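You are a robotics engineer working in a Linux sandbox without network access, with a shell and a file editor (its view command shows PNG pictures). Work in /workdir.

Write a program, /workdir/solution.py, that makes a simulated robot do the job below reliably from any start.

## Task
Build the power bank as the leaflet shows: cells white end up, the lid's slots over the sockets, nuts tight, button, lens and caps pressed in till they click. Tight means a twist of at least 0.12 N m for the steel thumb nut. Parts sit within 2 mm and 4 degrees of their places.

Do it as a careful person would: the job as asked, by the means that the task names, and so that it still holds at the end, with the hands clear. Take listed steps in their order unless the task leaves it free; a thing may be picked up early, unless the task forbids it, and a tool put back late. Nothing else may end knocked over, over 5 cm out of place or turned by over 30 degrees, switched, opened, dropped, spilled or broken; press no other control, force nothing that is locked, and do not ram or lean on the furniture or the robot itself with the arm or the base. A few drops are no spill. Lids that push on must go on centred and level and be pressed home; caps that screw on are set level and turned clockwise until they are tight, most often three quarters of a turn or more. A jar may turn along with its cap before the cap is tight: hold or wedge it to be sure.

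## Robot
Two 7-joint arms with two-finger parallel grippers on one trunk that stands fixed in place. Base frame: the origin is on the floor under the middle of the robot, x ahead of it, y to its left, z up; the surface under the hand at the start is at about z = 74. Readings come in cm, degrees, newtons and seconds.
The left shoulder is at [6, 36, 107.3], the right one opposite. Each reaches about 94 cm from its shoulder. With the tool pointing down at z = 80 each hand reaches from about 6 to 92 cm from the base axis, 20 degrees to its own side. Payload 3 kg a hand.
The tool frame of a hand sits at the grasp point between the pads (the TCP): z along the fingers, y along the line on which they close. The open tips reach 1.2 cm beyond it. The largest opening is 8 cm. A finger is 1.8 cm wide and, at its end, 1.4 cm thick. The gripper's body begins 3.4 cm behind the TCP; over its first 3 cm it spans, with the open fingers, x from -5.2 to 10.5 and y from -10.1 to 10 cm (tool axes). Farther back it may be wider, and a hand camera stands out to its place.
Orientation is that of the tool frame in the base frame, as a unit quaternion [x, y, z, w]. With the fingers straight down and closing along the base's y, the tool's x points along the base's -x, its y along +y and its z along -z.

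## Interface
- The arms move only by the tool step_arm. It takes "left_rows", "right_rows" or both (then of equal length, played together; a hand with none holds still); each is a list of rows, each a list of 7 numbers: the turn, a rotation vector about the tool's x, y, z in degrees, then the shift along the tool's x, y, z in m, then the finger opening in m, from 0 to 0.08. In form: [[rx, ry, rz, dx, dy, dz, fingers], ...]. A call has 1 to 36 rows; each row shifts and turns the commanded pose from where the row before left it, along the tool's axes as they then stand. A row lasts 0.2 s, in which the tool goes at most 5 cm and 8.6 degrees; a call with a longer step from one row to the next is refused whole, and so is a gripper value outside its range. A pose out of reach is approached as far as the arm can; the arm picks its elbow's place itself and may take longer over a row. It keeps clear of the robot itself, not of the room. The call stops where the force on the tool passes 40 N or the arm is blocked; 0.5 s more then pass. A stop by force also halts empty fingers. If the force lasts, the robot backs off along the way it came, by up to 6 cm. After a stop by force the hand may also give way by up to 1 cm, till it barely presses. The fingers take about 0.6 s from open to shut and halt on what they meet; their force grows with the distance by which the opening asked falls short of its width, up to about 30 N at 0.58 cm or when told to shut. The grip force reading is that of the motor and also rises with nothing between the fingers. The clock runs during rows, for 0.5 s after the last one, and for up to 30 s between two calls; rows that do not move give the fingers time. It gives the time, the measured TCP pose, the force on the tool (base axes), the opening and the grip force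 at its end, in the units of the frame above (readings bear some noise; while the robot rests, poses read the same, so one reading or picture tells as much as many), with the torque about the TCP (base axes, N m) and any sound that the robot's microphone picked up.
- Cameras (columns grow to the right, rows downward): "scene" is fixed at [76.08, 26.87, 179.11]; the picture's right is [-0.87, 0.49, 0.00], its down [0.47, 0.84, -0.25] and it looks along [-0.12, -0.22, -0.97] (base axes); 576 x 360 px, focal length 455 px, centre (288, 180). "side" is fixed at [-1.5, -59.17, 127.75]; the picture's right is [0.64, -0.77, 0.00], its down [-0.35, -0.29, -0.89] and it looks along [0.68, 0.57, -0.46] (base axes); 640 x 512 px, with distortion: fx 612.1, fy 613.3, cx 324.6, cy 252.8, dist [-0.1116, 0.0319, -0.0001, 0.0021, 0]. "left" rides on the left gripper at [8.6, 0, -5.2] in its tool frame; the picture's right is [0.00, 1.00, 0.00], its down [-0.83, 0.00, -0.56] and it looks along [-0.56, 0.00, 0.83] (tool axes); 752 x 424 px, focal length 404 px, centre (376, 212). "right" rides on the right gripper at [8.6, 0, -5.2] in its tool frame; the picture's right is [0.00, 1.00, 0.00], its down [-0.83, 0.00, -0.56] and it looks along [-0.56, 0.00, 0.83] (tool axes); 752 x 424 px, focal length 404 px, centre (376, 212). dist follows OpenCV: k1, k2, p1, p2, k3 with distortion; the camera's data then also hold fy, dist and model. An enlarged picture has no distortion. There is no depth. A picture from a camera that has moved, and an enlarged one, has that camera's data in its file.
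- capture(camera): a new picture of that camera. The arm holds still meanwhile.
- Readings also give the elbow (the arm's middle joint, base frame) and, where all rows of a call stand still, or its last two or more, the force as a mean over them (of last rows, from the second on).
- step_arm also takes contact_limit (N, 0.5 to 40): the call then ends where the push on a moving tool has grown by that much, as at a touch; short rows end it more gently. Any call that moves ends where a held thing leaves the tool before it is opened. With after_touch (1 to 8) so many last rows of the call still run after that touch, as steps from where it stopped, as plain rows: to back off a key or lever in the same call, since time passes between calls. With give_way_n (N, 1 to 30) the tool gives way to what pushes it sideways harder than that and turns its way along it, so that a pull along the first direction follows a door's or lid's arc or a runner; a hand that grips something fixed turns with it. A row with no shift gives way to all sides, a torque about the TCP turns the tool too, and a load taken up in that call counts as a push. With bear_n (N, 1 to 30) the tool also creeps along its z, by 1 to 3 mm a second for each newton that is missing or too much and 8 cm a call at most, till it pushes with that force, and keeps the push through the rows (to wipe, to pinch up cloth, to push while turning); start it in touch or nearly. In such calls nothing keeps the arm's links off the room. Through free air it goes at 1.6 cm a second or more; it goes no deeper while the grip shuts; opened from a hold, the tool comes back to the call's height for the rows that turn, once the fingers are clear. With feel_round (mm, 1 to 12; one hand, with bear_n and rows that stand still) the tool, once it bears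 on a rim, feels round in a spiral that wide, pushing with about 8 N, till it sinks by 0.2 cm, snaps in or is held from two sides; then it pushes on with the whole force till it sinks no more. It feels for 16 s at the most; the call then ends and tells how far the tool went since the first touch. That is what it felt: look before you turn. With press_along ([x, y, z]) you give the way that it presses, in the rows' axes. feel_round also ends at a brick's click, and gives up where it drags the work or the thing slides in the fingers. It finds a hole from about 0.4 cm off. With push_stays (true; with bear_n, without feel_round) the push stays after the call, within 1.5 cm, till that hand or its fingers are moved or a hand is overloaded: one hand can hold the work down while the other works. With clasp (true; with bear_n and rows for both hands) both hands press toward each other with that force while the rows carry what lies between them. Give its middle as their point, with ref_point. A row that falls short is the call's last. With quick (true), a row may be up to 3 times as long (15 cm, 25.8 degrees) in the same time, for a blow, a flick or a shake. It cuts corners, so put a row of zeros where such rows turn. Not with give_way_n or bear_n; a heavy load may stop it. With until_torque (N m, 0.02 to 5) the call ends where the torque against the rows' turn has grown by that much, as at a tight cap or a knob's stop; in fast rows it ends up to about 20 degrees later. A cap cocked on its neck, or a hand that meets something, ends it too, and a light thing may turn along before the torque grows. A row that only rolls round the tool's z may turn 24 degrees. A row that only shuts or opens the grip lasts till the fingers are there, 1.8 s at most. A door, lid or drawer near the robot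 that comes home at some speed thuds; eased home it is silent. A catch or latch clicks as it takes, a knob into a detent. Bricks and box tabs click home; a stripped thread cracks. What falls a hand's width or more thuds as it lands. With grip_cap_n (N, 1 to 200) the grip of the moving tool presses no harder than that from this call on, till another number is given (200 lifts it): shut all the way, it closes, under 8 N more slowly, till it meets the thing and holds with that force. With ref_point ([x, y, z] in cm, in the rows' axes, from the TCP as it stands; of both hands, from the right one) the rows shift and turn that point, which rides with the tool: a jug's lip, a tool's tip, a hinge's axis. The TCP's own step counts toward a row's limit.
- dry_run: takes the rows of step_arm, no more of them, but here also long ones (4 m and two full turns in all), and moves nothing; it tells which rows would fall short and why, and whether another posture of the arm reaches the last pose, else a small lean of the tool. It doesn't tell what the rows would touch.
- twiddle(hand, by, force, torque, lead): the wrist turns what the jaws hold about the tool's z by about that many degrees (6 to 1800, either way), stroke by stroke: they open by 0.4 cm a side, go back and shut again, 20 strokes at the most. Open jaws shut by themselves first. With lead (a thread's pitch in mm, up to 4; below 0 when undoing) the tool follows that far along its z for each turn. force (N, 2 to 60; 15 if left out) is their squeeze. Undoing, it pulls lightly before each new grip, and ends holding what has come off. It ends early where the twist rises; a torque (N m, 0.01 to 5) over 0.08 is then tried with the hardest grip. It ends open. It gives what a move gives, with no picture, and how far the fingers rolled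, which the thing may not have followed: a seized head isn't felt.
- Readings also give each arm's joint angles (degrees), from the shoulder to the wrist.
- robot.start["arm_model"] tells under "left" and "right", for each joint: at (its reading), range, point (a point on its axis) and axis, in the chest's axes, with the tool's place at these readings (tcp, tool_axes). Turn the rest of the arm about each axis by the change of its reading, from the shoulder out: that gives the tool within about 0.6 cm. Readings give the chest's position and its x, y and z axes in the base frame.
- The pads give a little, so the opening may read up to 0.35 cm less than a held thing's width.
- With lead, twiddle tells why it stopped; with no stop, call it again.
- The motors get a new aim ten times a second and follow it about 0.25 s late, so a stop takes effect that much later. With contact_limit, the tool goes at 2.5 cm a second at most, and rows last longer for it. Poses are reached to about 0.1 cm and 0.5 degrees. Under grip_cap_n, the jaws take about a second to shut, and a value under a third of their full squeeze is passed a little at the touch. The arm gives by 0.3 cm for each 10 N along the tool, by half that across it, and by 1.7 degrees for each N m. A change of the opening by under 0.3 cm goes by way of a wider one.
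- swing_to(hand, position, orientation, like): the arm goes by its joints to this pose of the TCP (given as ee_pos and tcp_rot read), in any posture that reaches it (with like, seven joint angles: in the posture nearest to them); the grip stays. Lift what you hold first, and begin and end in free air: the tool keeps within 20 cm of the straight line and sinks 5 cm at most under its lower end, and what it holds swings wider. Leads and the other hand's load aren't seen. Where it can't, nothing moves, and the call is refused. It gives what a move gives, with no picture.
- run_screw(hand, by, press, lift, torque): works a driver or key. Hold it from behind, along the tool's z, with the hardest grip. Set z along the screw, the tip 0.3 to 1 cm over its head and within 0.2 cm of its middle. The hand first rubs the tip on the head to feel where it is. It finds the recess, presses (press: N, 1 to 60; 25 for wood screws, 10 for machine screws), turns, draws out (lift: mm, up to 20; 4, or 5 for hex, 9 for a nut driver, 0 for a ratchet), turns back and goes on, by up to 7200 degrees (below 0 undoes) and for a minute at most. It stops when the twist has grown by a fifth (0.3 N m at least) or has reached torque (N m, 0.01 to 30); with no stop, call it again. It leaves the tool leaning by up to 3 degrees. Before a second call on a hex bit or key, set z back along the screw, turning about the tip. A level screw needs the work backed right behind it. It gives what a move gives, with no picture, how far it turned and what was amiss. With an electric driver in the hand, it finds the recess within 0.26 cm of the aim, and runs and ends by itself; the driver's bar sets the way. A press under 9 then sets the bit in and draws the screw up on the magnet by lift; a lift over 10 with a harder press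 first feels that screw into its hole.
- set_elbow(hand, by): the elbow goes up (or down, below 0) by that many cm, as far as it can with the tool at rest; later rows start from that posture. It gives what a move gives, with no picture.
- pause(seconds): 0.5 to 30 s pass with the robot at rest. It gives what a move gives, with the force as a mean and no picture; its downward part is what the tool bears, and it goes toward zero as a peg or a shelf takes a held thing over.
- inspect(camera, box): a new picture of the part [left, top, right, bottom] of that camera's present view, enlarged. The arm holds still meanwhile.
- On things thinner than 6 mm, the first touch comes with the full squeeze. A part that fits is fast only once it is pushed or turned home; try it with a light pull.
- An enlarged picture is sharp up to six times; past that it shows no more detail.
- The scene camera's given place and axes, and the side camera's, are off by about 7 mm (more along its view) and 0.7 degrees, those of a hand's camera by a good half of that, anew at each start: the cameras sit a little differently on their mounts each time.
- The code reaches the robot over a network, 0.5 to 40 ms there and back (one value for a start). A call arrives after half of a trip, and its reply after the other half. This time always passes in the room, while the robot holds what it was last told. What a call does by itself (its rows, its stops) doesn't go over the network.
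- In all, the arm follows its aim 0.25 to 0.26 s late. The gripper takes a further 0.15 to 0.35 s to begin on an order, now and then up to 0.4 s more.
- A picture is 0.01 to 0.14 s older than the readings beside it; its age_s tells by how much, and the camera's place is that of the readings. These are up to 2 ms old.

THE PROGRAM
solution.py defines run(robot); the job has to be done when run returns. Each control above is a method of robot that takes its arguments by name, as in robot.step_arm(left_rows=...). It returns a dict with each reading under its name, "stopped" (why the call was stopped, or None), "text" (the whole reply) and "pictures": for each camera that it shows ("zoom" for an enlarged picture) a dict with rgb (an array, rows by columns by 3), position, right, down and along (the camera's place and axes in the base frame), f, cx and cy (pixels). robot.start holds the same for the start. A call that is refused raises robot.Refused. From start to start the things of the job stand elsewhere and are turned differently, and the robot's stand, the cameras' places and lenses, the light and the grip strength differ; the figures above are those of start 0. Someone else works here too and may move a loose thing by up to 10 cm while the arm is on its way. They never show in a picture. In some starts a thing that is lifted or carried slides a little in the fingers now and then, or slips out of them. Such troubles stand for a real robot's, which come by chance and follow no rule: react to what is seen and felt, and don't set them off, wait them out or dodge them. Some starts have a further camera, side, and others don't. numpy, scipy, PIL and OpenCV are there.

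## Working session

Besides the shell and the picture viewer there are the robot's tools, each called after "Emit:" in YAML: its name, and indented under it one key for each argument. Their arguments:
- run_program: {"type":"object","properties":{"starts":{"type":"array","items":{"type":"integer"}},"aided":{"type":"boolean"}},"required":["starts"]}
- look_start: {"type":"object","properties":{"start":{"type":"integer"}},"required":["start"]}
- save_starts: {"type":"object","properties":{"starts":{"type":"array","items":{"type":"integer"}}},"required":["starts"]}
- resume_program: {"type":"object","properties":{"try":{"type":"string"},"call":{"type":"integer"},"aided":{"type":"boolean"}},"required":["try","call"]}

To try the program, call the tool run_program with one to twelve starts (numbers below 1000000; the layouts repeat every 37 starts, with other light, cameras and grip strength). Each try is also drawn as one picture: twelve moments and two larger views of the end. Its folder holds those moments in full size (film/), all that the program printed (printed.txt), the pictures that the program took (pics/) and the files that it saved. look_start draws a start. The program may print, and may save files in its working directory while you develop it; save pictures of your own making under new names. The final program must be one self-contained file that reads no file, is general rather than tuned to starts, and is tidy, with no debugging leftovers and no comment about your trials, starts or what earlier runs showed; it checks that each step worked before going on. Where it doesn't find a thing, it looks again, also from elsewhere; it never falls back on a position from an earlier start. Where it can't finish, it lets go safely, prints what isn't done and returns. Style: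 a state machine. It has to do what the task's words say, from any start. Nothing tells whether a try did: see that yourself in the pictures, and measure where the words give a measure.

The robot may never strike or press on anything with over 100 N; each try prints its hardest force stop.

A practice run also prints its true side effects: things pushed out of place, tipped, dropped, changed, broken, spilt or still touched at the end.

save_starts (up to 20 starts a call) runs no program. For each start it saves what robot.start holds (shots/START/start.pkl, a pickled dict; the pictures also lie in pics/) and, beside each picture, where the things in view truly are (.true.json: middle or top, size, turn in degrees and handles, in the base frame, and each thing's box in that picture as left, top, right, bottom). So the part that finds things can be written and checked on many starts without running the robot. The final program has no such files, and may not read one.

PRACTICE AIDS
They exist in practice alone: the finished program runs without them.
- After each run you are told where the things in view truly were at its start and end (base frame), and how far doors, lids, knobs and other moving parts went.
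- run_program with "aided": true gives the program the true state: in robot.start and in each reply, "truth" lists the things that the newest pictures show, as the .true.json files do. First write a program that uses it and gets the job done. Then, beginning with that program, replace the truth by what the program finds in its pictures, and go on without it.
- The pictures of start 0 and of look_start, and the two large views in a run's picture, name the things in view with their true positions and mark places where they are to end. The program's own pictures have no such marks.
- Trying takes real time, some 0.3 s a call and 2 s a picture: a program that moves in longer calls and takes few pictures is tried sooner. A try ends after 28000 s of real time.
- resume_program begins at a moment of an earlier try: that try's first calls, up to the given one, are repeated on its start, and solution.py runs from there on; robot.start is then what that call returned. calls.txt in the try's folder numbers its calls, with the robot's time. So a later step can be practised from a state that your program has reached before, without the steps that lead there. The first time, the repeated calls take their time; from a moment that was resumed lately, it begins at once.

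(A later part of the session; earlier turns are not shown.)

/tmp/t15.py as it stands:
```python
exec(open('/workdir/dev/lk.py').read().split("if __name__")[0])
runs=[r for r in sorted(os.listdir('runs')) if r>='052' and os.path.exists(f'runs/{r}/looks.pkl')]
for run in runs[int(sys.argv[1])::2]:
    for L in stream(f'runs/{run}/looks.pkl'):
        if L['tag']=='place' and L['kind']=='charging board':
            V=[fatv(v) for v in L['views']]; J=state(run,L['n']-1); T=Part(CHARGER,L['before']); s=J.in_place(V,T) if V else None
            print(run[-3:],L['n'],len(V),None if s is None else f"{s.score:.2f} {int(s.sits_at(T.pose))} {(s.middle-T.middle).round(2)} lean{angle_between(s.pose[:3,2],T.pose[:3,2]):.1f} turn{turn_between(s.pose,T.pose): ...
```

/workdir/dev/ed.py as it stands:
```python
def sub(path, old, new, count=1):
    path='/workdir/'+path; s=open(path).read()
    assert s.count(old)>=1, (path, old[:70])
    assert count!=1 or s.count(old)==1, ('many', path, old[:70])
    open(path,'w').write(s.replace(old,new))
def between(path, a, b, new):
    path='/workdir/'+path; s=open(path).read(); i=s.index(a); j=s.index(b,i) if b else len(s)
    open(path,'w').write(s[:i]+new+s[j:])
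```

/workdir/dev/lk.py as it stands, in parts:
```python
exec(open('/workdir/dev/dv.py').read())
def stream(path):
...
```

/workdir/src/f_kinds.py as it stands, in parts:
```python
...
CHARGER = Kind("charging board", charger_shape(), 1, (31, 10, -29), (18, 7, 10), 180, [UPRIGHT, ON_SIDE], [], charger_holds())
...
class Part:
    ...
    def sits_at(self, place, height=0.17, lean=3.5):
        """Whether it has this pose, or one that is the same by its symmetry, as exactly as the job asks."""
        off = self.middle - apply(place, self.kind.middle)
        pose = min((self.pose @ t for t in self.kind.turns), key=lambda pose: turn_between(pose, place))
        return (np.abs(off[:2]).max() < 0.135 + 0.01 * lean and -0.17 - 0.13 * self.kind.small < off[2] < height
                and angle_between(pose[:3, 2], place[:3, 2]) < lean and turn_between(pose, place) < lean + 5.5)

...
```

```bash
cd /workdir && cat src/e_robot.py src/j_looking.py
```

```text
# ----------------------------------------------------------------------------------------------
# The robot's hands
# ----------------------------------------------------------------------------------------------

DOWN = frame((0, 0, 0), -EZ, -EX)
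MAX_ROWS, MAX_OPENING = 36, 8.0
MIN_STRETCH, MAX_STRETCH, MAX_ROLL = 24.0, 71.2, 150.0
UPPER_ARM, FOREARM = 32.66, 39.28


def leaning(direction):
    """The least turn that takes straight down to this direction."""
    return turn(np.cross(-EZ, direction), angle_between(-EZ, direction))


def pointing(origin, direction=-EZ, yaw=0.0):
    """The tool pose with the fingers along direction. At yaw 0 the camera is on the robot's side."""
    return placed(leaning(direction) @ turn(EZ, yaw) @ DOWN, origin)


def tipped(heading, degrees):
    """Straight down, tipped by so many degrees toward a heading."""
    return (turn(EZ, heading) @ turn(EY, -degrees))[:3, :3] @ -EZ


def tool_yaw(pose):
    return yaw_of(inverse(leaning(pose[:3, 2])) @ pose @ inverse(DOWN))


def row_between(a, b, opening):
    step = untwist(inverse(a) @ b)
    return [*map(float, step[3:]), *map(float, step[:3] / 100), float(np.clip(opening, 0, MAX_OPENING)) / 100]


class Hand:
    def __init__(self, rig, name):
        self.rig, self.name = rig, name
        self.side = 1 if name == "left" else -1
        self.shoulder = np.array([6.0, 36.0 * self.side, 107.3])
        self.read(rig.robot.start)
        picture = rig.robot.start["pictures"][name]
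        self.mount = twist([8.645, 0, -5.24, -26.82, -26.82, 87.1])     # the camera's design place, until calibrated
        self.lens = {key: picture[key] for key in ("f", "cx", "cy")}
        self.picture_size = np.array(picture["rgb"].shape[1::-1])
        self.aim, self.opening = self.pose, min(self.width, MAX_OPENING)
        self.barred = []        # poses that the arm has turned out not to reach

    def read(self, reply):
        self.pose = shift(*reply[f"{self.name}_ee_pos"])
        self.pose[:3, :3] = Rotation.from_quat(reply[f"{self.name}_tcp_rot"]).as_matrix()
        self.width = reply[f"{self.name}_width"]
        self.load = -reply[f"{self.name}_ft_force"][2]
        self.joints = reply[f"{self.name}_joint angles"]

    def heading(self, point):
        return math.degrees(math.atan2(point[1] - self.shoulder[1], point[0] - self.shoulder[0]))

    def roll(self, pose):
        """How far the wrist is rolled from the middle of its range at this pose."""
        return wrap(tool_yaw(pose) - self.heading(pose[:3, 3]) + 45 * self.side)

    def wrist(self, pose):
        """The middle of the wrist joint at this pose."""
        flange = pose[:3, 3] - 20.8 * pose[:3, 2]
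        inward = self.shoulder - flange
        return flange + 8.8 * unit(inward - (inward @ pose[:3, 2]) * pose[:3, 2])

    def stretch(self, pose):
        return distance(self.wrist(pose), self.shoulder)

    def reaches(self, pose):
        return (MIN_STRETCH < self.stretch(pose) < MAX_STRETCH and abs(self.roll(pose)) < MAX_ROLL
                and not any(distance(pose[:2, 3], other[:2, 3]) < 2.5 and turn_between(pose, other) < 22 for other in self.barred))

    def posture(self, pose):
        """About the joint angles that put the tool at this pose with the elbow upright."""
        def corner(a, b, opposite):
            return math.degrees(math.acos(np.clip((a * a + b * b - opposite * opposite) / (2 * a * b), -1, 1)))

        wrist, span = self.wrist(pose), self.stretch(pose)
        heading = self.heading(wrist)
        shoulder = angle_between(wrist - self.shoulder, EZ) - corner(UPPER_ARM, span, FOREARM) - 14.6
        elbow = 206.8 - corner(UPPER_ARM, FOREARM, span)
        lean = 90 - angle_between(pose[:3, 2], turn(EZ, heading)[:3, 0])
        return [-self.side * heading, shoulder, 0.0, elbow, 0.0, 180 - shoulder - elbow - lean, self.side * self.roll(pose) - 45]

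    def past_tangle(self, poses):
        """The first pose of a way past where the upper arm is upright, for rows wind the shoulder up there; or None."""
        upright = [k for k, pose in enumerate(poses) if self.posture(pose)[1] < 8]
        if abs(self.joints[2]) > 65 or (upright and distance(poses[0][:2, 3], poses[-1][:2, 3]) > 6):
            return poses[min(max(upright, default=0) + 1, len(poses) - 1)]
        return None

    def swing(self, goal):
        """Goes to the goal by the joints, into a plain posture, if it can. Returns why it was stopped, or None."""
        try:
            reply = self.rig.call("swing_to", hand=self.name, position=goal[:3, 3].tolist(), like=self.posture(goal),
                                  orientation=Rotation.from_matrix(goal[:3, :3]).as_quat().tolist())
        except self.rig.robot.Refused:
            return None
        self.aim = self.pose if reply["stopped"] else goal
        return reply["stopped"]

    def line(self, start, goal, pace=4.8, degrees=8.0):
        """Poses along a straight way, with the wrist rolling inside its range."""
        yaws = [self.roll(p) + self.heading(p[:3, 3]) - 45 * self.side for p in (start, goal)]
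        if abs(wrap(yaws[1] - yaws[0])) < 15:
            yaws[1] = yaws[0] + wrap(yaws[1] - yaws[0])
        leans = [untwist(leaning(p[:3, 2]))[3:] for p in (start, goal)]
        swing = abs(yaws[1] - yaws[0]) + distance(*leans)
        count = max(1, math.ceil(distance(start[:3, 3], goal[:3, 3]) / pace - 1e-6), math.ceil(swing / degrees))
        return [placed(twist([0, 0, 0, *(leans[0] + t * (leans[1] - leans[0]))])
                       @ turn(EZ, yaws[0] + t * (yaws[1] - yaws[0])) @ DOWN,
                       start[:3, 3] + t * (goal[:3, 3] - start[:3, 3])) for t in np.arange(1, count + 1) / count]

    def way(self, *goals, **pace):
        poses = [self.aim]
        for goal in goals:
            poses += self.line(poses[-1], goal, **pace)
        return poses[1:]

    def move(self, *goals, opening=None, rest=1, pace=4.8, **options):
        """Goes through the goals and rests some rows. Returns why it was stopped, or None."""
        if opening is not None:
            self.opening = opening
        poses = self.way(*goals, pace=pace)
        return self.rig.play({self: poses + [poses[-1] if poses else self.aim] * rest}, **options)

    def settle(self, goal, point=(0, 0, 0), within=0.05, **options):
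        """Goes to the goal, and corrects the aim till a point of the tool is where it should be."""
        stopped = self.move(goal, rest=2, **options)
        for share in (0.85, 0.5, 0.4, 0.4):
            miss = apply(self.pose, point) - apply(goal, point)
            if stopped or np.abs(miss).max() < within or np.abs(miss).max() > 1:
                break
            self.aim = shift(*(share * miss)) @ self.aim
            stopped = self.move(goal, **options)
        return stopped

    def bear(self, force, *goals, **options):
        """Goes through the goals, or stands, while it presses straight down."""
        return self.move(*goals, bear_n=force, press_along=(-self.aim[2, :3]).tolist(), **options)

    def grip(self, force):
        self.move(opening=0, grip_cap_n=force)

    def twiddle(self, degrees, torque):
        """Turns a nut down its thread. Returns whether the twist rose to the torque."""
        reply = self.rig.call("twiddle", hand=self.name, by=degrees, force=30, torque=torque, lead=THREAD_PITCH)
        self.aim, self.opening = self.pose, self.width
        return "rose to the torque" in reply["text"]

    def can_go(self, *goals):
        poses = [self.aim, *self.way(*goals, pace=25, degrees=30)]
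        rows = [row_between(a, b, self.opening) for a, b in zip(poses, poses[1:])]
        return "every row is in reach" in self.rig.robot.dry_run(**{f"{self.name}_rows": rows})["text"]

    def seeing(self, target, away, direction=-EZ, yaw=0.0):
        """The tool pose from which the camera looks at the target from so far away."""
        camera = pointing((0, 0, 0), direction, yaw) @ self.mount
        return pointing(np.asarray(target) - away * camera[:3, 2] - camera[:3, 3], direction, yaw)

    def picture(self, box=None):
        if box is None:
            picture = self.rig.robot.capture(camera=self.name)["pictures"][self.name]
        else:
            picture = self.rig.robot.inspect(camera=self.name, box=[int(b) for b in box])["pictures"]["zoom"]
        return View(picture, self.pose, self.mount, [(finger_solids(self.width), self.pose)])

    def zoom(self, points, margin_cm=0.0):
        """A picture enlarged so that it just holds the points."""
        seen = apply(inverse(self.pose @ self.mount), np.atleast_2d(points))
        pixels = [self.lens["cx"], self.lens["cy"]] + self.lens["f"] * seen[:, :2] / np.maximum(seen[:, 2:], 1)
        half = np.ptp(pixels, axis=0) / 2 + margin_cm * self.lens["f"] / max(seen[:, 2].mean(), 1)
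        half = np.clip((half / self.picture_size).max(), 1 / 12, 1 / 2) * self.picture_size
        middle = np.clip((pixels.min(0) + pixels.max(0)) / 2, half, self.picture_size - half)
        return self.picture(np.r_[middle - half, middle + half])


class Rig:
    def __init__(self, robot):
        self.robot = robot
        self.clicks = self.drops = 0        # how often something was heard to snap in, and felt to leave the fingers
        self.left, self.right = self.hands = [Hand(self, "left"), Hand(self, "right")]

    def other(self, hand):
        return self.right if hand is self.left else self.left

    def call(self, control, **arguments):
        reply = getattr(self.robot, control)(**arguments)
        for hand in self.hands:
            hand.read(reply)
        self.clicks += bool(re.search("heard:.*(snap|click)", reply["text"]))
        self.drops += "left the tool" in reply["text"]
        return reply

    def play(self, ways, **options):
        """Plays a list of poses for one hand or for both. Returns why it was stopped, or None."""
        count = max(map(len, ways.values()))
        for first in range(0, count, MAX_ROWS):
            rows = {}
            for hand, way in ways.items():
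                poses = [hand.aim] + (way + way[-1:] * (count - len(way)))[first:first + MAX_ROWS]
                rows[f"{hand.name}_rows"] = [row_between(a, b, hand.opening) for a, b in zip(poses, poses[1:])]
                hand.aim = poses[-1]
            stopped = self.call("step_arm", **rows, **options)["stopped"]
            if not stopped and "bear_n" not in options and any(distance(h.aim[:3, 3], h.pose[:3, 3]) > 2 for h in ways):
                stopped = "the arm fell short"
            if stopped or "bear_n" in options:
                for hand in ways:
                    kept_turn = "row's line" in str(stopped) and turn_between(hand.aim, hand.pose) < 0.8
                    hand.aim = placed(hand.aim, hand.pose[:3, 3]) if kept_turn else hand.pose
            if stopped:
                return stopped
        return None


# ----------------------------------------------------------------------------------------------
# Moving about over the table, and looking at it
# ----------------------------------------------------------------------------------------------

SURVEY_STOPS = [(47, 19, -29), (65, 17, -29), (83, 17, -28)]     # x, and y for the left and the right camera
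SURVEY_SHIFTS = [(0, 0), (-4, 7), (5, -9), (-4, -6), (3, 12)]
CALIBRATION_VIEWS = [(175, 80, 27, 5), (90, 56, 27, 0), (0, 56, 28, 11), (0, 35, 32, 0), (-45, 56, 27, 0)]
SWING_SAG = 5.0
SLIDES = (0.0, 0.35, -0.35, 0.7, 1.05, 1.4, 1.75, 2.1)      # how far a part may have slid out of the fingers
SWIVELS = [shift(0.4), shift(-0.4), *(shift(0, 0, dz) @ turn(EY, sign * pitch)
                                      for pitch in (8, 17, 28, 42) for dz in (0, 0.5) for sign in (1, -1))]
SIDESLIPS = [shift(sign * dx, 0, dz) for dx, dz in ((0.8, 0), (1.2, 0), (0.4, 0.45), (0.8, 0.45)) for sign in (1, -1)]


class Setback(Exception):
    """Something didn't go as planned."""


class Rethink(Setback):
    """No harm is done, but the plan doesn't hold: an arm can't reach a pose, or a part lies otherwise than was thought."""


class Workplace:
    def __init__(self, robot):
        self.rig = Rig(robot)
        self.bench = None
        self.held = None
        self.headroom = 0.0         # grows when a hand meets something on its way
        self.looks = Counter()      # how often each sort of look was taken, so that the next is from elsewhere

    def crossing_height(self, hand, goal):
        """The height at which a hand, and what it holds, can cross over to the goal."""
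        relief = table_relief(self.bench.things() if self.bench else [])
        own, floor = finger_points(0.0, MAX_OPENING)[::5], CLEAR_HEIGHT
        if self.held and self.held.hand is hand:
            own, floor = np.vstack([own, apply(inverse(self.held.hold.grip), self.held.kind.shape.skin)]), LOW_HEIGHT
        start, end = (placed(pose, (*pose[:2, 3], floor)) for pose in (hand.aim, goal))
        return self.headroom + floor + max(relief.shortfall(np.vstack([body_points(hand, pose), apply(pose, own)]), floor)
                                           for pose in [start, *hand.line(start, end, pace=3, degrees=15)])

    def travel(self, hand, goal, *beyond, opening=None):
        """Takes a hand up, across and down to the goal, if it reaches that and the poses beyond."""
        def way():
            return at_least(hand.aim, height), at_least(goal, height), goal

        def swing(via):
            return (start[2, 3] > hand.aim[2, 3] + 0.1 and hand.move(start, pace=pace, rest=0)) or hand.swing(via)

        pace = 3 if self.held and self.held.hand is hand else 4.8
        height, stopped = self.crossing_height(hand, goal), None
        start, end = (at_least(pose, height + SWING_SAG) for pose in (hand.aim, goal))
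        if (via := hand.past_tangle([start, *hand.line(start, end)])) is not None:
            stopped = swing(via)
        if not stopped and not hand.can_go(*way(), *beyond):
            stopped = goal[0, 3] < MEETING_POINT[0] + 10 and swing(end)     # only where there is room for another posture
            if not stopped and not hand.can_go(*way(), *beyond):
                last = [goal, *beyond][-1]
                trouble = Rethink if hand.reaches(last) else Setback
                hand.barred.append(last)
                raise trouble(f"the {hand.name} hand doesn't get to {last[:3, 3].round()}")
        if stopped := stopped or hand.move(*way(), rest=2, pace=pace, opening=opening):
            self.headroom = min(self.headroom + 3 * ("force" in stopped), 9)
            raise Setback(f"the {hand.name} hand was stopped on its way: {stopped}")

    def park(self, hand):
        home = pointing((42, 48 * hand.side, 108))
        if distance(hand.aim[:3, 3], home[:3, 3]) > 1:
            self.travel(hand, home)

    def photograph_table(self):
        """Pictures of the whole table from above, as (hand, wide view, its four quarters enlarged)."""
        dx, dy = SURVEY_SHIFTS[self.looks["survey"] % len(SURVEY_SHIFTS)]
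        self.looks["survey"] += 1
        pictures = []
        for x, *ys in SURVEY_STOPS:
            ways = {}
            for hand, y in zip(self.rig.hands, ys):
                hand.opening = MAX_OPENING
                goal = hand.seeing((x + dx, y + dy, TABLE), 46, tipped(0, 34.3), 180)
                ways[hand] = hand.way(at_least(hand.aim, 110), goal) + [goal] * 2
            self.rig.play(ways)
            for hand in self.rig.hands:
                size = hand.picture_size
                corners = [size * (a, b) for a in (0, 0.44) for b in (0, 0.44)]
                pictures.append((hand, hand.picture(), [hand.picture(np.r_[c, c + 0.56 * size]) for c in corners]))
        return pictures

    def calibrate_camera(self, hand, base):
        """Finds a camera's true mount from views of the base. Returns the base's pose, or None if they don't agree."""
        def viewpoint(lean, azimuth, elevation, away, aside):
            yaw, target = -hand.side * azimuth, apply(base, (0, 0, 3)) + aside * hand.side * EY
            direction = leaning(tipped(hand.heading(target), lean))[:3, :3] @ tipped(yaw, 56 - elevation)
            return hand.seeing(target, away, direction, yaw)

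        self.park(self.rig.other(hand))
        views, swerve = [], 20 * (self.looks[hand] % 3)
        self.looks[hand] += 1
        for azimuth, *rest in CALIBRATION_VIEWS:
            for lean, more in itertools.product((0, 12, 24), (0, 15, -15, 30, -30)):
                if hand.reaches(pose := viewpoint(lean, azimuth - swerve * np.sign(azimuth) + more, *rest)):
                    with suppress(Rethink):
                        self.travel(hand, pose, opening=4)
                        views.append(hand.zoom(apply(base, BASE.skin), 1.0))
                        break
        if len(views) < 4:
            return None
        fingers = [(hand.picture(np.tile(hand.picture_size, 2) * (0.266, 0.533, 0.734, 1)), finger_edges(hand.width))]
        base, mount = rough_mount(views, BASE, base, hand.mount)
        base, mount = fit_mount(views, fingers, BASE, base, STANDING, mount, 0.2)
        if support(views, BASE, base) < 0.5:
            return None
        hand.mount = mount
        return base

    def viewpoints(self, part, things):
        """A free hand and two poses from which its camera sees a part well among these things, from different sides."""
        relief, options = table_relief(things), []
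        offset = 11 * self.looks["close"] % 30
        self.looks["close"] += 1
        for hand, lean, yaw in itertools.product(self.rig.hands, (0, 15, 30), range(offset, 360, 30)):
            pose = at_least(hand.seeing(part.middle, 24 + 0.2 * lean, tipped(hand.heading(part.middle), lean), yaw),
                            CLEAR_HEIGHT + 1.5)
            if hand.reaches(pose) and relief.intrusion(body_points(hand, pose), 2) < -2:
                eye = (pose @ hand.mount)[:3, 3]
                cost = (part.hidden(eye, things) + 0.004 * abs(angle_between(eye - part.middle, EZ) - 36)
                        + 0.004 * abs(hand.stretch(pose) - 52) + 0.0005 * abs(hand.roll(pose))
                        + 0.001 * distance(pose[:3, 3], hand.aim[:3, 3]))
                options.append((cost, hand, pose, eye - part.middle))
        if not options:
            return None, []
        _, hand, first, sight = min(options, key=lambda option: option[0])
        second = min((option for option in options if option[1] is hand),
                     key=lambda option: option[0] + 0.02 * abs(angle_between(option[3], sight) - 47))[2]
        return hand, [first, second]

    def close_views(self, part, alias=None):
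        """Two enlarged pictures of a part. `alias` stands for the same thing among the bench's loose parts."""
        hand, poses = self.viewpoints(part, self.bench.things(but=alias or part))
        views = []
        for pose in poses:
            self.park(self.rig.other(hand))
            self.travel(hand, pose, opening=MAX_OPENING)
            views.append(hand.zoom(part.skin, 1.2 + part.leeway))
            views[-1].balance(self.bench.things())
        return views

    def still_held(self):
        """Whether the held part is in the fingers, as far as they can tell."""
        return not self.rig.drops and self.held.hand.width > 0.5 * self.held.hold.width - 0.15

    def fits_in_hand(self, *helpers):
        """Fits the held part, either way round, where it is thought to be and then as it may have slid. Yields (support, pose)."""
        hand, part, shape = self.held.hand, self.held.part, self.held.kind.shape
        if not self.still_held():
            raise Setback(f"the {part.kind.name} has left the {hand.name} hand")
        views = [camera.zoom(part.skin, 0.9) for camera in (hand, *helpers)]
        screens, pads = [(finger_solids(hand.width), hand.pose)], hand.pose @ shift(0, 0, 0.6)
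        axis = self.held.hold.grip[2, :3] * math.copysign(1, self.held.hold.grip[2, 2])
        ways = [EZ, axis] if 0.5 < axis[2] < 0.99 else [EZ]
        changes = [shift(*slide * way) for slide in SLIDES for way in ways[:2 if slide else 1]] + SWIVELS
        changes += [] if part.kind.small else SIDESLIPS
        guesses = [(pads @ change, [0.15, 0.04, 0.2, 2, 5, 2], 0.25) for change in changes]
        ends = [(0.0, part.pose)] + [(0.03, part.pose @ turn(EZ, 180))] * (part.kind.symmetry == 360)
        ends += [(0.2, part.pose @ BAR.end_for_end)] * (part.kind is BAR)
        for moved, spread, reach in [(pads, [0.03, 0.03, 0.03, 0.7, 0.7, 0.7], 0.06), *guesses]:
            fits = [(doubt, fit_pose(views, shape, moved @ inverse(pads) @ pose, spread, reach, screens, about=moved))
                    for doubt, pose in ends]
            score, pose = max(((all_round_support(views, shape, pose, screens) - doubt, pose) for doubt, pose in fits),
                              key=lambda fit: fit[0])
            yield score, right_way_round(views, Part(CELL, pose), screens).pose if part.kind is CELL and score > 0.45 else pose

    def has_slid(self):
        """Whether the hand's own camera shows the held part elsewhere than it is thought to be."""
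        fits = self.fits_in_hand()
        as_thought, pose = next(fits)
        return (as_thought < 0.4 or turn_between(pose, self.held.part.pose) > 90
                or (as_thought < 0.78 and any(score > as_thought + 0.2 for score, _ in fits)))

    def measure_hold(self, helper):
        """Measures with both hands' cameras how the held part sits in the fingers. Returns whether it could."""
        held, best = self.held, (0.45, None)
        for fit in itertools.islice(self.fits_in_hand(helper), 1, None):
            best = max(best, fit, key=lambda pair: pair[0])
            if best[0] > 0.85:
                break
        if best[1] is not None:
            grip = inverse(best[1]) @ held.hand.pose
            coaxial = np.linalg.norm(grip[:2, 3]) < 0.2 and angle_between(grip[:3, 2], -EZ) < 5
            held.hold = replace(held.hold, grip=grip, seats=held.hold.seats and (coaxial or held.kind is not NUT))
        return best[1] is not None
```

```bash
cd /workdir && export OMP_NUM_THREADS=1 && python3 - <<'EOF'
import sys
sys.path.insert(0,'/workdir/dev')
from ed import *
sub('src/f_kinds.py',
"""        return (np.abs(off[:2]).max() < 0.135 + 0.01 * lean and -0.17 - 0.13 * self.kind.small < off[2] < height
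""",
"""        edge_on = self.kind is CHARGER      # so that it is measured less finely
        aside, below = (0.165, 0.4) if edge_on else (0.135, 0.3 if self.kind.small else 0.17)
        return (np.abs(off[:2]).max() < aside + 0.01 * lean and -below < off[2] < height
""")
EOF
sed -n 224,236p src/f_kinds.py; cat dev/mk; head -30 dev/lk.py
```

```text
        return np.r_[self.middle[:2], self.skin[:, 2].min()]

    def sits_at(self, place, height=0.17, lean=3.5):
        """Whether it has this pose, or one that is the same by its symmetry, as exactly as the job asks."""
        off = self.middle - apply(place, self.kind.middle)
        pose = min((self.pose @ t for t in self.kind.turns), key=lambda pose: turn_between(pose, place))
        edge_on = self.kind is CHARGER      # so that it is measured less finely
        aside, below = (0.165, 0.4) if edge_on else (0.135, 0.3 if self.kind.small else 0.17)
        return (np.abs(off[:2]).max() < aside + 0.01 * lean and -below < off[2] < height
                and angle_between(pose[:3, 2], place[:3, 2]) < lean and turn_between(pose, place) < lean + 5.5)

    def hidden(self, eye, things):
        """The share of it that these things hide from an eye."""
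#!/bin/bash
cd /workdir; cat src/*.py dev/xl.py "$@" > solution.py; python3 -m py_compile solution.py && wc -l solution.py
exec(open('/workdir/dev/dv.py').read())
def stream(path):
    with open(path,'rb') as f:
        while True:
            try: yield pickle.load(f)
            except EOFError: return
def fatv(o):
    v=View(dict(o,rgb=cv2.imdecode(np.frombuffer(o['png'],np.uint8),1)),o['tool'],o['mount'],[(finger_solids(o['width']),o['tool'])]); v.width=o['width']; return v
def looks(run,ns=None,tag=None,kind=None):
    for L in stream(f'/workdir/runs/{run}/looks.pkl'):
        if (ns is None or L['n'] in ns) and (tag is None or L['tag']==tag) and (kind is None or L['kind']==kind):
            L['views']=[fatv(v) for v in L['views']]; L['k']=KIND[L['kind']]; yield L
def state(run,n,i=-1):
    import io
    g={f'k{i}':k for i,k in enumerate(KINDS)}; g.update({f's{i}':k.shape for i,k in enumerate(KINDS)}); g.update({f'step{i}':s for i,s in enumerate(STEPS)}); g.update(BASE=BASE,TRAY=TRAY,RACK=RACK,LEAFLET=LEAFLET)
    class R:
        Refused=KeyError
        start=dict(pictures={h:dict(f=403.7,cx=376,cy=212,rgb=np.zeros((424,752,3))) for h in('left','right')},**{h+k:v for h in('left','right') for k,v in(('_ee_pos',[42,40,108]),('_tcp_rot',[0,1,0,0]),('_width',8),('_ft_force',[0,0,0]),('_joint angles',[0]*7))})
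    J=Job(R); g.update(rig=J.rig,left=J.rig.left,right=J.rig.right)
    class U(pickle.Unpickler):
        def persistent_load(s,k): return globals()[k[6:]] if k.startswith('class:') else g[k]
    m,name,blob=[x for x in stream(f'/workdir/runs/{run}/states.pkl') if x[0]<=n][i]
    d=U(io.BytesIO(blob)).load(); J.__dict__.update(d['job'])
    for h in J.rig.hands: h.__dict__.update(d['hands'][h.name])
    return J
if __name__=='__main__' and len(sys.argv)>1 and sys.argv[0].endswith('lk.py'):
    ims=[]
    for a in sys.argv[1:]:
        run,ns=a.split(':')
        for L in looks(run,list(map(int,ns.split(',')))):
```

```bash
cd /workdir && cat src/g_finding.py | head -330
```

```text
# ----------------------------------------------------------------------------------------------
# Finding things in pictures
# ----------------------------------------------------------------------------------------------

BASE, TRAY, RACK, LEAFLET = base_shape(), tray_shape(), rack_shape(), leaflet_shape()
WHITE_RING = Shape(0.08).circle(0, 0, 6.5, 0.397)       # its inner edge, in a cell's frame
LEAST_MERIT = 0.2
STANDING = [1, 1, 0.02, 0.05, 0.05, 5]       # the spread of a pose that is free only on its level


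def showing(views, shape, pose, screens=(), most=6):
    """The views that show most of a shape."""
    points = apply(pose, shape.points[::3])
    shares = [view.shows(points, screens=screens).mean() for view in views]
    return [views[k] for k in np.argsort(shares)[::-1][:most] if shares[k] > max(0.05, 0.3 * max(shares))]


def find_furniture(wide_views, views, shape, yaws, screens=(), last_seen=None):
    """The pose of a large thing that stands on the table, or None."""
    def fitted(guess):
        near = showing(views, shape, guess)
        pose = fit_pose(near, shape, guess, STANDING, 0.6, screens) if near else guess
        return (support(near, shape, pose, screens, 0.1) if near else 0.0), pose

    found = [(0.35, None)] + ([] if last_seen is None else [fitted(last_seen)])
    if found[-1][0] < 0.55:
        found += map(fitted, sweep(wide_views, shape, [flat(68, -5, TABLE, yaw) for yaw in yaws], (35, 52), 0.5, 5))
    return max(found, key=lambda pair: pair[0])[1]


def top_of(things, points):
    """The height of the highest of the things over each point, or the table's."""
    tops = np.full(len(points), TABLE)
    for shape, pose in things:
        for normals, offsets in shape.solids:
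            normals = normals @ pose[:3, :3].T
            room = offsets + normals @ pose[:3, 3] - points[:, :2] @ normals[:, :2].T
            heights = room / np.where(np.abs(normals[:, 2]) < 1e-6, 1e-6, normals[:, 2])
            up = normals[:, 2] > -1e-6
            top = heights[:, up].min(1)
            tops = np.where(top >= heights[:, ~up].max(1), np.maximum(tops, top), tops)
    return tops


def colour_match(views, part, screens=()):
    """How far the pictures have the part's colour at its place, and not all round it."""
    kind, points = part.kind, part.skin[::1 + len(part.kind.shape.skin) // 150]
    inside, around = [np.zeros(1)], [np.zeros(1)]
    for view in views:
        if (shown := view.shows(points, screens=screens)).any():
            middle, pixels = view.project(part.middle), view.project(points)
            inside.append(kind.likeness(view.colours(middle + 0.8 * (pixels[shown] - middle))[0]))
            rim = cv2.convexHull(np.float32(pixels))[:, 0] - middle
            rim *= 1 + 0.7 * view.scale(part.middle) / np.linalg.norm(rim, axis=1, keepdims=True)
            around.append(kind.likeness(view.colours(middle + rim)[0]))
    spill = np.concatenate(around).mean() * (kind.likeness(TABLE_LAB) < 0.1)
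    inside = np.sort(np.concatenate(inside))
    return max(float(inside[len(inside) // 2:].mean() - 1.5 * spill), 0.0)


def fit_part(views, kind, guess, reach_cm, screens, lean=0.0):
    """Fits a part that is free on its level, and may lean by about so many degrees."""
    pose = fit_pose(views, kind.shape, guess, [0.5, 0.5, 0.02 + 0.04 * lean, 0.1 + lean, 0.1 + lean, 10], reach_cm,
                    screens, about=shift(*apply(guess, kind.middle)))
    hits = edge_hits(views, kind.shape, pose, screens, 0.04)
    unscreened = sum(len(view.visible_edges(kind.shape, pose)[0]) for view in views)
    return Part(kind, pose, hits.sum() / max(len(hits), 0.65 * unscreened, 20), float((hits - 0.45).sum()))


def white_end_evidence(views, pose, screens):
    """How clearly the views show a cell's white ring at its top, or none at its bottom. Below 0 if it is the other way."""
    ends = [(1, pose), (-1, pose @ CELL.end_for_end)]
    return sum(sign * (edge_hits([view], WHITE_RING, end, screens, 0.07) - 0.45).sum() for view in views for sign, end in ends
               if angle_between(view.eye - apply(end, 2 * CELL.middle), end[:3, 2]) < 70)


def right_way_round(views, part, screens):
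    """The part, turned over or round if its details show that it lies otherwise than its outline suggests."""
    def evidence(pose):
        pose = fit_pose(views, part.kind.shape, pose, [0.05, 0.05, 0.05, 0.5, 0.5, 0.5], 0.1, screens)
        return (edge_hits(views, part.kind.shape, pose, screens, 0.05) - 0.45).sum(), pose

    if part.kind is not CELL:
        best = (evidence(part.pose)[0] + 4, part.pose)
        part.pose = max([best, *(evidence(part.pose @ mistake) for mistake in part.kind.mistakes)], key=lambda pair: pair[0])[1]
    elif white_end_evidence(views, part.pose, screens) < -6:
        part.pose = part.pose @ CELL.end_for_end
    return part


def fit_resting(views, kind, point, radius, levels, screens, step, lean=0):
    """The way in which a part of this kind rests on one of the levels near a point, as far as the views bear it out."""
    turn_step = float(np.clip(math.degrees(4 * step / kind.size), 7.5, 20))
    guesses = (sweep(views, kind.shape, [kind.resting(rest, *point[:2], level, yaw) for level in levels
                                         for yaw in kind.yaws(rest, turn_step)], radius, step, 2) for rest in kind.rests)
    return max((fit_part(views, kind, guess, (1.3 + 0.15 * lean) * step, screens, lean) for guess in itertools.chain(*guesses)),
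               key=lambda part: part.evidence)


def fit_anyhow(views, kind, point, radius, screens):
    """The same for a part that may be at any height and turned any way."""
    step, centre = 0.11 if kind.small else 0.27, shift(*kind.middle)
    paints = [cv2.morphologyEx(np.float32(kind.likeness(view.colours())), cv2.MORPH_CLOSE,
                               np.ones((1 + 2 * round(step * view.scale(point)),) * 2)) for view in views]
    poses = [shift(*point) @ attitude @ inverse(centre) for attitude in kind.attitudes]
    jolts = [centre @ twist(sign * six) @ inverse(centre) for six in np.diag([1.5 * step] * 3 + [14] * 3) for sign in (1, -1)]
    best, guesses = Part(kind, poses[0], evidence=-math.inf), rummage(views, paints, kind.shape, poses, radius, step, 20)
    for _ in range(5):
        fit = max((fit_part(views, kind, guess, 1.5 * step, screens, 10) for guess in guesses), key=lambda part: part.evidence)
        if fit.evidence < best.evidence + 2:
            break
        best, guesses = fit, [fit.pose @ change for change in kind.mistakes + jolts]
    return best


def strange_edges(view, things):
    """How clearly each pixel has an edge that is none of these things'."""
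    edges = cv2.magnitude(*cv2.split(view.edge_field(1))[:2])
    covers = [thing for thing in things if thing[0] is LID.shape]
    for shape, pose in things:
        points = apply(pose, shape.edges(apply(inverse(pose), view.eye))[0])
        points = points[view.shows(points + 0.8 * EZ, -9, covers)]
        for pixel in np.round(view.project(points)).astype(int).tolist():
            cv2.circle(edges, pixel, round(max(0.62 * shape.spacing, 0.15) * view.scale(pose[:3, 3])), 0, -1)
    return edges


def seeds(view, taken, kind, ground, relief):
    """Points where a picture has something unexplained of this kind's colour, as (worth, point)."""
    scale = view.f / (view.eye[2] - TABLE)
    likeness = kind.likeness(view.colours()) * ~taken[::2, ::2]
    if kind.small:
        likeness = likeness * cv2.GaussianBlur(cv2.pyrDown(strange_edges(view, ground) * ~taken), (0, 0), 0.12 * scale)
    likeness = cv2.GaussianBlur(np.float32(likeness), (0, 0), min(0.3 * kind.size, 0.6) * scale / 2)
    rows, columns = np.nonzero((likeness == cv2.dilate(likeness, np.ones((7, 7)))) & (likeness > 0.02))
    for pixel, worth in zip(2.0 * np.c_[columns, rows], likeness[rows, columns]):
        ray = view.on_level(pixel, TABLE + kind.middle[2] + np.arange(-0.01, 10, 0.1)[:, None])
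        point = ray[relief.intrusion(ray[:, None], 0) + kind.middle[2] > 0][-1]
        if within_reach(point):
            yield worth, point


def within_reach(point):
    return math.hypot(point[0] - 6, abs(point[1]) - 36) < 92 and abs(point[1]) < 68 and point[0] > 34


def crowded(part, others, margin):
    """Whether a part's middle lies in one of the others, or within the margin of it."""
    return any(other.kind.shape.holds_any(apply(inverse(other.pose), part.middle[None]), margin) for other in others)


def lookalikes(kind):
    return (NUT, LENS) if kind in (NUT, LENS) else (kind,)


class Bench:
    """What stands and lies on the table."""

    def __init__(self, base):
        self.base = base
        self.furniture = {}         # the pose of each large thing's shape
        self.built = []
        self.loose = []
        self.doubtful = []          # likenesses of parts that were passed over for better ones
        self.strangers = []         # what the hands have met since the last survey, as (shape, pose)

    def ground(self):
        """What parts may lie on."""
        return [(shape, pose) for shape, pose in self.furniture.items() if shape is not LEAFLET]

    def fixed(self):
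        return [(BASE, self.base), *self.furniture.items(), *(part.body for part in self.built)]

    def things(self, but=None):
        return self.fixed() + self.strangers + [part.body for part in self.loose if part is not but]

    def missing(self, kind):
        return kind.count - sum(part.kind is kind for part in self.built + self.loose)

    def in_doubt(self, kind):
        return kind.count - sum(part.kind is kind for part in self.built + self.loose if part.sure or part in self.built)

    def levels(self, foot, radius):
        """The heights of what a part with its foot near this point is likeliest to lie on."""
        around = foot + radius * np.array([[0, 0, 0], *(turn(EZ, angle)[:3, 0] for angle in range(0, 360, 30))])
        tops = np.unique(top_of([thing for thing in self.fixed() if thing[0] is not LEAFLET], around).round(2))
        return sorted(tops, key=lambda top: abs(top - foot[2]))[:2]

    def sunk(self, part):
        """Whether a part would reach into the table or the fixture."""
        low = part.skin[part.skin[:, 2] < TABLE + 1]
        return part.foot[2] < TABLE - 0.2 or BASE.holds_any(apply(inverse(self.base), low), -0.2)

    def homes(self):
        """The places that tray and rack hold ready, as (kind, pose)."""
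        tray, rack = self.furniture.get(TRAY), self.furniture.get(RACK)
        homes = [] if rack is None else [(CELL, rack @ shift(x, y, 0.4)) for x, y in RACK_HOLES]
        if tray is not None:
            homes += [(CHARGER, tray @ shift(-7.5, 8.5, 0.4) @ turn(EX, lean)) for lean in (-3.3, 3.3)]
            homes += [(SOCKET_BOARD, tray @ shift(-7.5, 0, 2.16)), (LID, tray @ shift(6.5, 7, 2.16))]
        return homes

    def plug_homes(self):
        """The same for the plugs, which are too small to be told from their holes in a survey."""
        tray = self.furniture.get(TRAY)
        return [] if tray is None else [(kind, tray @ shift(x, -8.5, 0.79)) for kind, x in zip([*PLUGS, CAP], TRAY_HOLES)]

    def adopt(self, candidates):
        """Takes the best candidates that are still wanted and not in the place of another thing."""
        for part in sorted(candidates, key=lambda part: (not part.sure, -part.score)):
            if (part.score <= LEAST_MERIT or part.middle[2] < top_of(self.ground(), part.middle[None])[0]
                    or crowded(part, self.built, 0)):
                continue
            if self.missing(part.kind) > 0 and not crowded(part, self.loose, 0 if part.sure else 0.5):
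                part.sure |= part.kind in (CELL, SLEEVE) and part.pose[2, 2] > 0.995 and part.score > 0.45
                self.loose.append(part)
            else:
                part.sure = False
                self.doubtful.append(part)

    def suspect(self):
        """The thing to have a close look at next, if there is one."""
        known, unsure = ([part for part in self.loose if part.sure == sure] for sure in (True, False))
        spare = [part for part in self.doubtful if any(map(self.missing, lookalikes(part.kind))) and not crowded(part, known, 0.5)]
        return max(unsure or spare, key=lambda part: part.score, default=None)

    def replace(self, suspect, part):
        """Takes note of what a close look has shown in a suspect's place: a part, or None."""
        def others(parts):
            return [other for other in parts if other.kind not in lookalikes(suspect.kind)
                    or distance(other.middle, suspect.middle) > 0.8]

        parts, self.loose, self.doubtful = others(self.loose), [], others(self.doubtful)
        self.adopt(parts + ([part] if part else []))
        self.doubtful = [other for other in self.doubtful if other is not part]

    def rated(self, views, part):
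        part.score *= math.sqrt(colour_match(views, part, self.things()))
        return part

    def confirmed(self, views, part):
        """The part as these views show it near the pose it is thought to have."""
        near = showing(views, part.kind.shape, part.pose, self.fixed(), 4)
        if not near:
            return Part(part.kind, part.pose)
        seen = fit_part(near, part.kind, part.pose, 0.25, self.fixed())
        seen = seen if part.kind is CHARGER else self.rated(near, seen)
        if part.sure and distance(seen.middle, part.middle) < 0.15:
            seen.pose, seen.sure = part.pose, True
        seen.sure |= part.kind in (SOCKET_BOARD, LID) and seen.score > 0.45
        return seen

    def take_stock(self, wide_views, views, likely=()):
        """Finds all that is on the table in the pictures of a survey. Some parts may be given as likely."""
        furniture, known = self.furniture, [part for part in self.loose if part.sure]
        self.furniture, self.loose, self.doubtful, self.strangers = {}, [], [], []
        for shape, yaws in ((LEAFLET, np.arange(-125, -54, 2.5)), (TRAY, np.arange(-135, -44, 2.5)),
                            (RACK, np.arange(-180, 0, 6))):
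            if (pose := find_furniture(wide_views, views, shape, yaws, self.fixed(), furniture.get(shape))) is not None:
                self.furniture[shape] = pose
        for view in wide_views + views:
            view.balance(self.fixed())
        for expected in (likely, known, [Part(kind, pose) for kind, pose in self.homes()]):
            seen = [self.confirmed(views, part) for part in expected if self.missing(part.kind)]
            self.adopt(part for part in seen if part.score > 1.75 * LEAST_MERIT)
        self.doubtful += [replace(part, sure=False) for part in known] + [Part(*home, 0.25) for home in self.plug_homes()]
        for group in ([SLEEVE, SOCKET_BOARD, CHARGER, LID], [CELL, BAR], [NUT, BUTTON, LENS, CAP]):
            self.adopt(self.candidates(views, wide_views if SLEEVE in group else views, list(filter(self.in_doubt, group))))

    def candidates(self, views, seed_views, kinds):
        """Fits parts of these kinds wherever the seed views have their colour. The best spots also count as doubtful."""
        ground = [thing for thing in self.fixed() if thing[0] is not LEAFLET]
        relief, peaks = table_relief(ground), {kind: [] for kind in kinds}
        others = [thing for thing in self.fixed() if thing[0] is LEAFLET]
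        others += [part.body for part in self.loose + [part for part in self.built if part.kind.small]]
        for view in seed_views if kinds else []:
            taken, lid = view.cover(others, 0.15) | ~view.open, view.cover(part.body for part in self.built if part.kind is LID)
            for kind in kinds:
                alike = [part.body for part in self.built if kind.likeness(np.float32(part.kind.colour)) > 0.05]
                confusing = view.cover(alike + [(BASE, self.base)] * (kind is CAP), 0.15) & ~lid
                peaks[kind] += seeds(view, taken | confusing, kind, ground, relief)
        for kind in kinds:
            tried, radius = [], 0.45 * kind.size + 0.2
            for worth, point in sorted(peaks[kind], key=lambda peak: -peak[0]):
                if (len(tried) < self.in_doubt(kind) + 5 + 5 * kind.small
                        and all(distance(point[:2], other) > min(0.6 * kind.size, 3) for other in tried)):
                    tried.append(point[:2])
                    foot = point - kind.middle[2] * EZ
                    upright, levels = kind.resting(UPRIGHT, *foot), self.levels(foot, radius)
                    self.doubtful += [Part(kind, upright, 0.1 * worth, leeway=0.5 + 0.15 * kind.size)] * (len(tried) <= 3)
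                    if near := showing(views, kind.shape, upright, self.fixed(), 4):
                        yield self.rated(near, fit_resting(near, kind, point, radius, levels, self.things(),
                                                           0.1 if kind.small else 0.25, 4 * (len(levels) > 1 and kind is BAR)))

    def identify(self, views, suspect):
        """The part that close views show best in about a suspect's place."""
        def best_of(parts):
            return max((Part(part.kind, part.pose) if self.sunk(part) else part for part in parts), key=lambda part: part.score)

        size, screens, kinds = suspect.kind.size, self.things(but=suspect), lookalikes(suspect.kind)
        levels = self.levels(suspect.foot, 0.45 * size + 0.2)
        best = best_of(fit_resting(views, kind, suspect.middle, 0.7 + 0.1 * size + suspect.leeway, levels, screens,
                                   0.05 if kind.small else 0.15) for kind in kinds)
        for fits in ([lambda: fit_part(views, suspect.kind, suspect.pose, 0.25, screens, 6)],
                     [partial(fit_anyhow, views, kind, suspect.middle, 1.9 + 0.15 * size, screens) for kind in kinds]):
            if best.score < 0.85:
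                askew = best_of(fit() for fit in fits)
                best = askew if askew.evidence >= best.evidence and askew.score > best.score + 0.08 else best
        return right_way_round(views, best, screens)
```

```bash
cd /workdir && export OMP_NUM_THREADS=1 && cat src/*.py > solution.py && python3 -m py_compile solution.py && md5sum solution.py && mkdir -p backup/c0605 && cp -r src backup/c0605/ && cp solution.py backup/c0605/solution.clean && diff backup/c0530/solution.clean solution.py; (timeout 500 python3 /tmp/t15.py 0 > /tmp/t15_0.txt 2>&1 & timeout 500 python3 /tmp/t15.py 1 > /tmp/t15_1.txt 2>&1; wait) ; cat /tmp/t15_0.txt /tmp/t15_1.txt | awk '$5==0 || $1==330 || $1==337'; grep -n -i -E "\bstart [0-9]|trial|debug|earlier run|open\(|pickle|truth" solution.py
```

```text
7128ffa73298963a6d3b835c79d86d57  solution.py
1185c1185,1187
<         return (np.abs(off[:2]).max() < 0.135 + 0.01 * lean and -0.17 - 0.13 * self.kind.small < off[2] < height
---
>         edge_on = self.kind is CHARGER      # so that it is measured less finely
>         aside, below = (0.165, 0.4) if edge_on else (0.135, 0.3 if self.kind.small else 0.17)
>         return (np.abs(off[:2]).max() < aside + 0.01 * lean and -below < off[2] < height
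337 795 1 0.45 0 [ 0.01 -0.01  0.72] lean0.1 turn0.7
337 801 2 0.48 1 [ 0.09  0.02 -0.21] lean0.6 turn0.8
330 493 1 0.86 1 [ 0.06  0.   -0.21] lean0.7 turn0.8
330 504 2 0.46 1 [ 0.05  0.11 -0.34] lean0.8 turn1.4
486:    def open(self):
```

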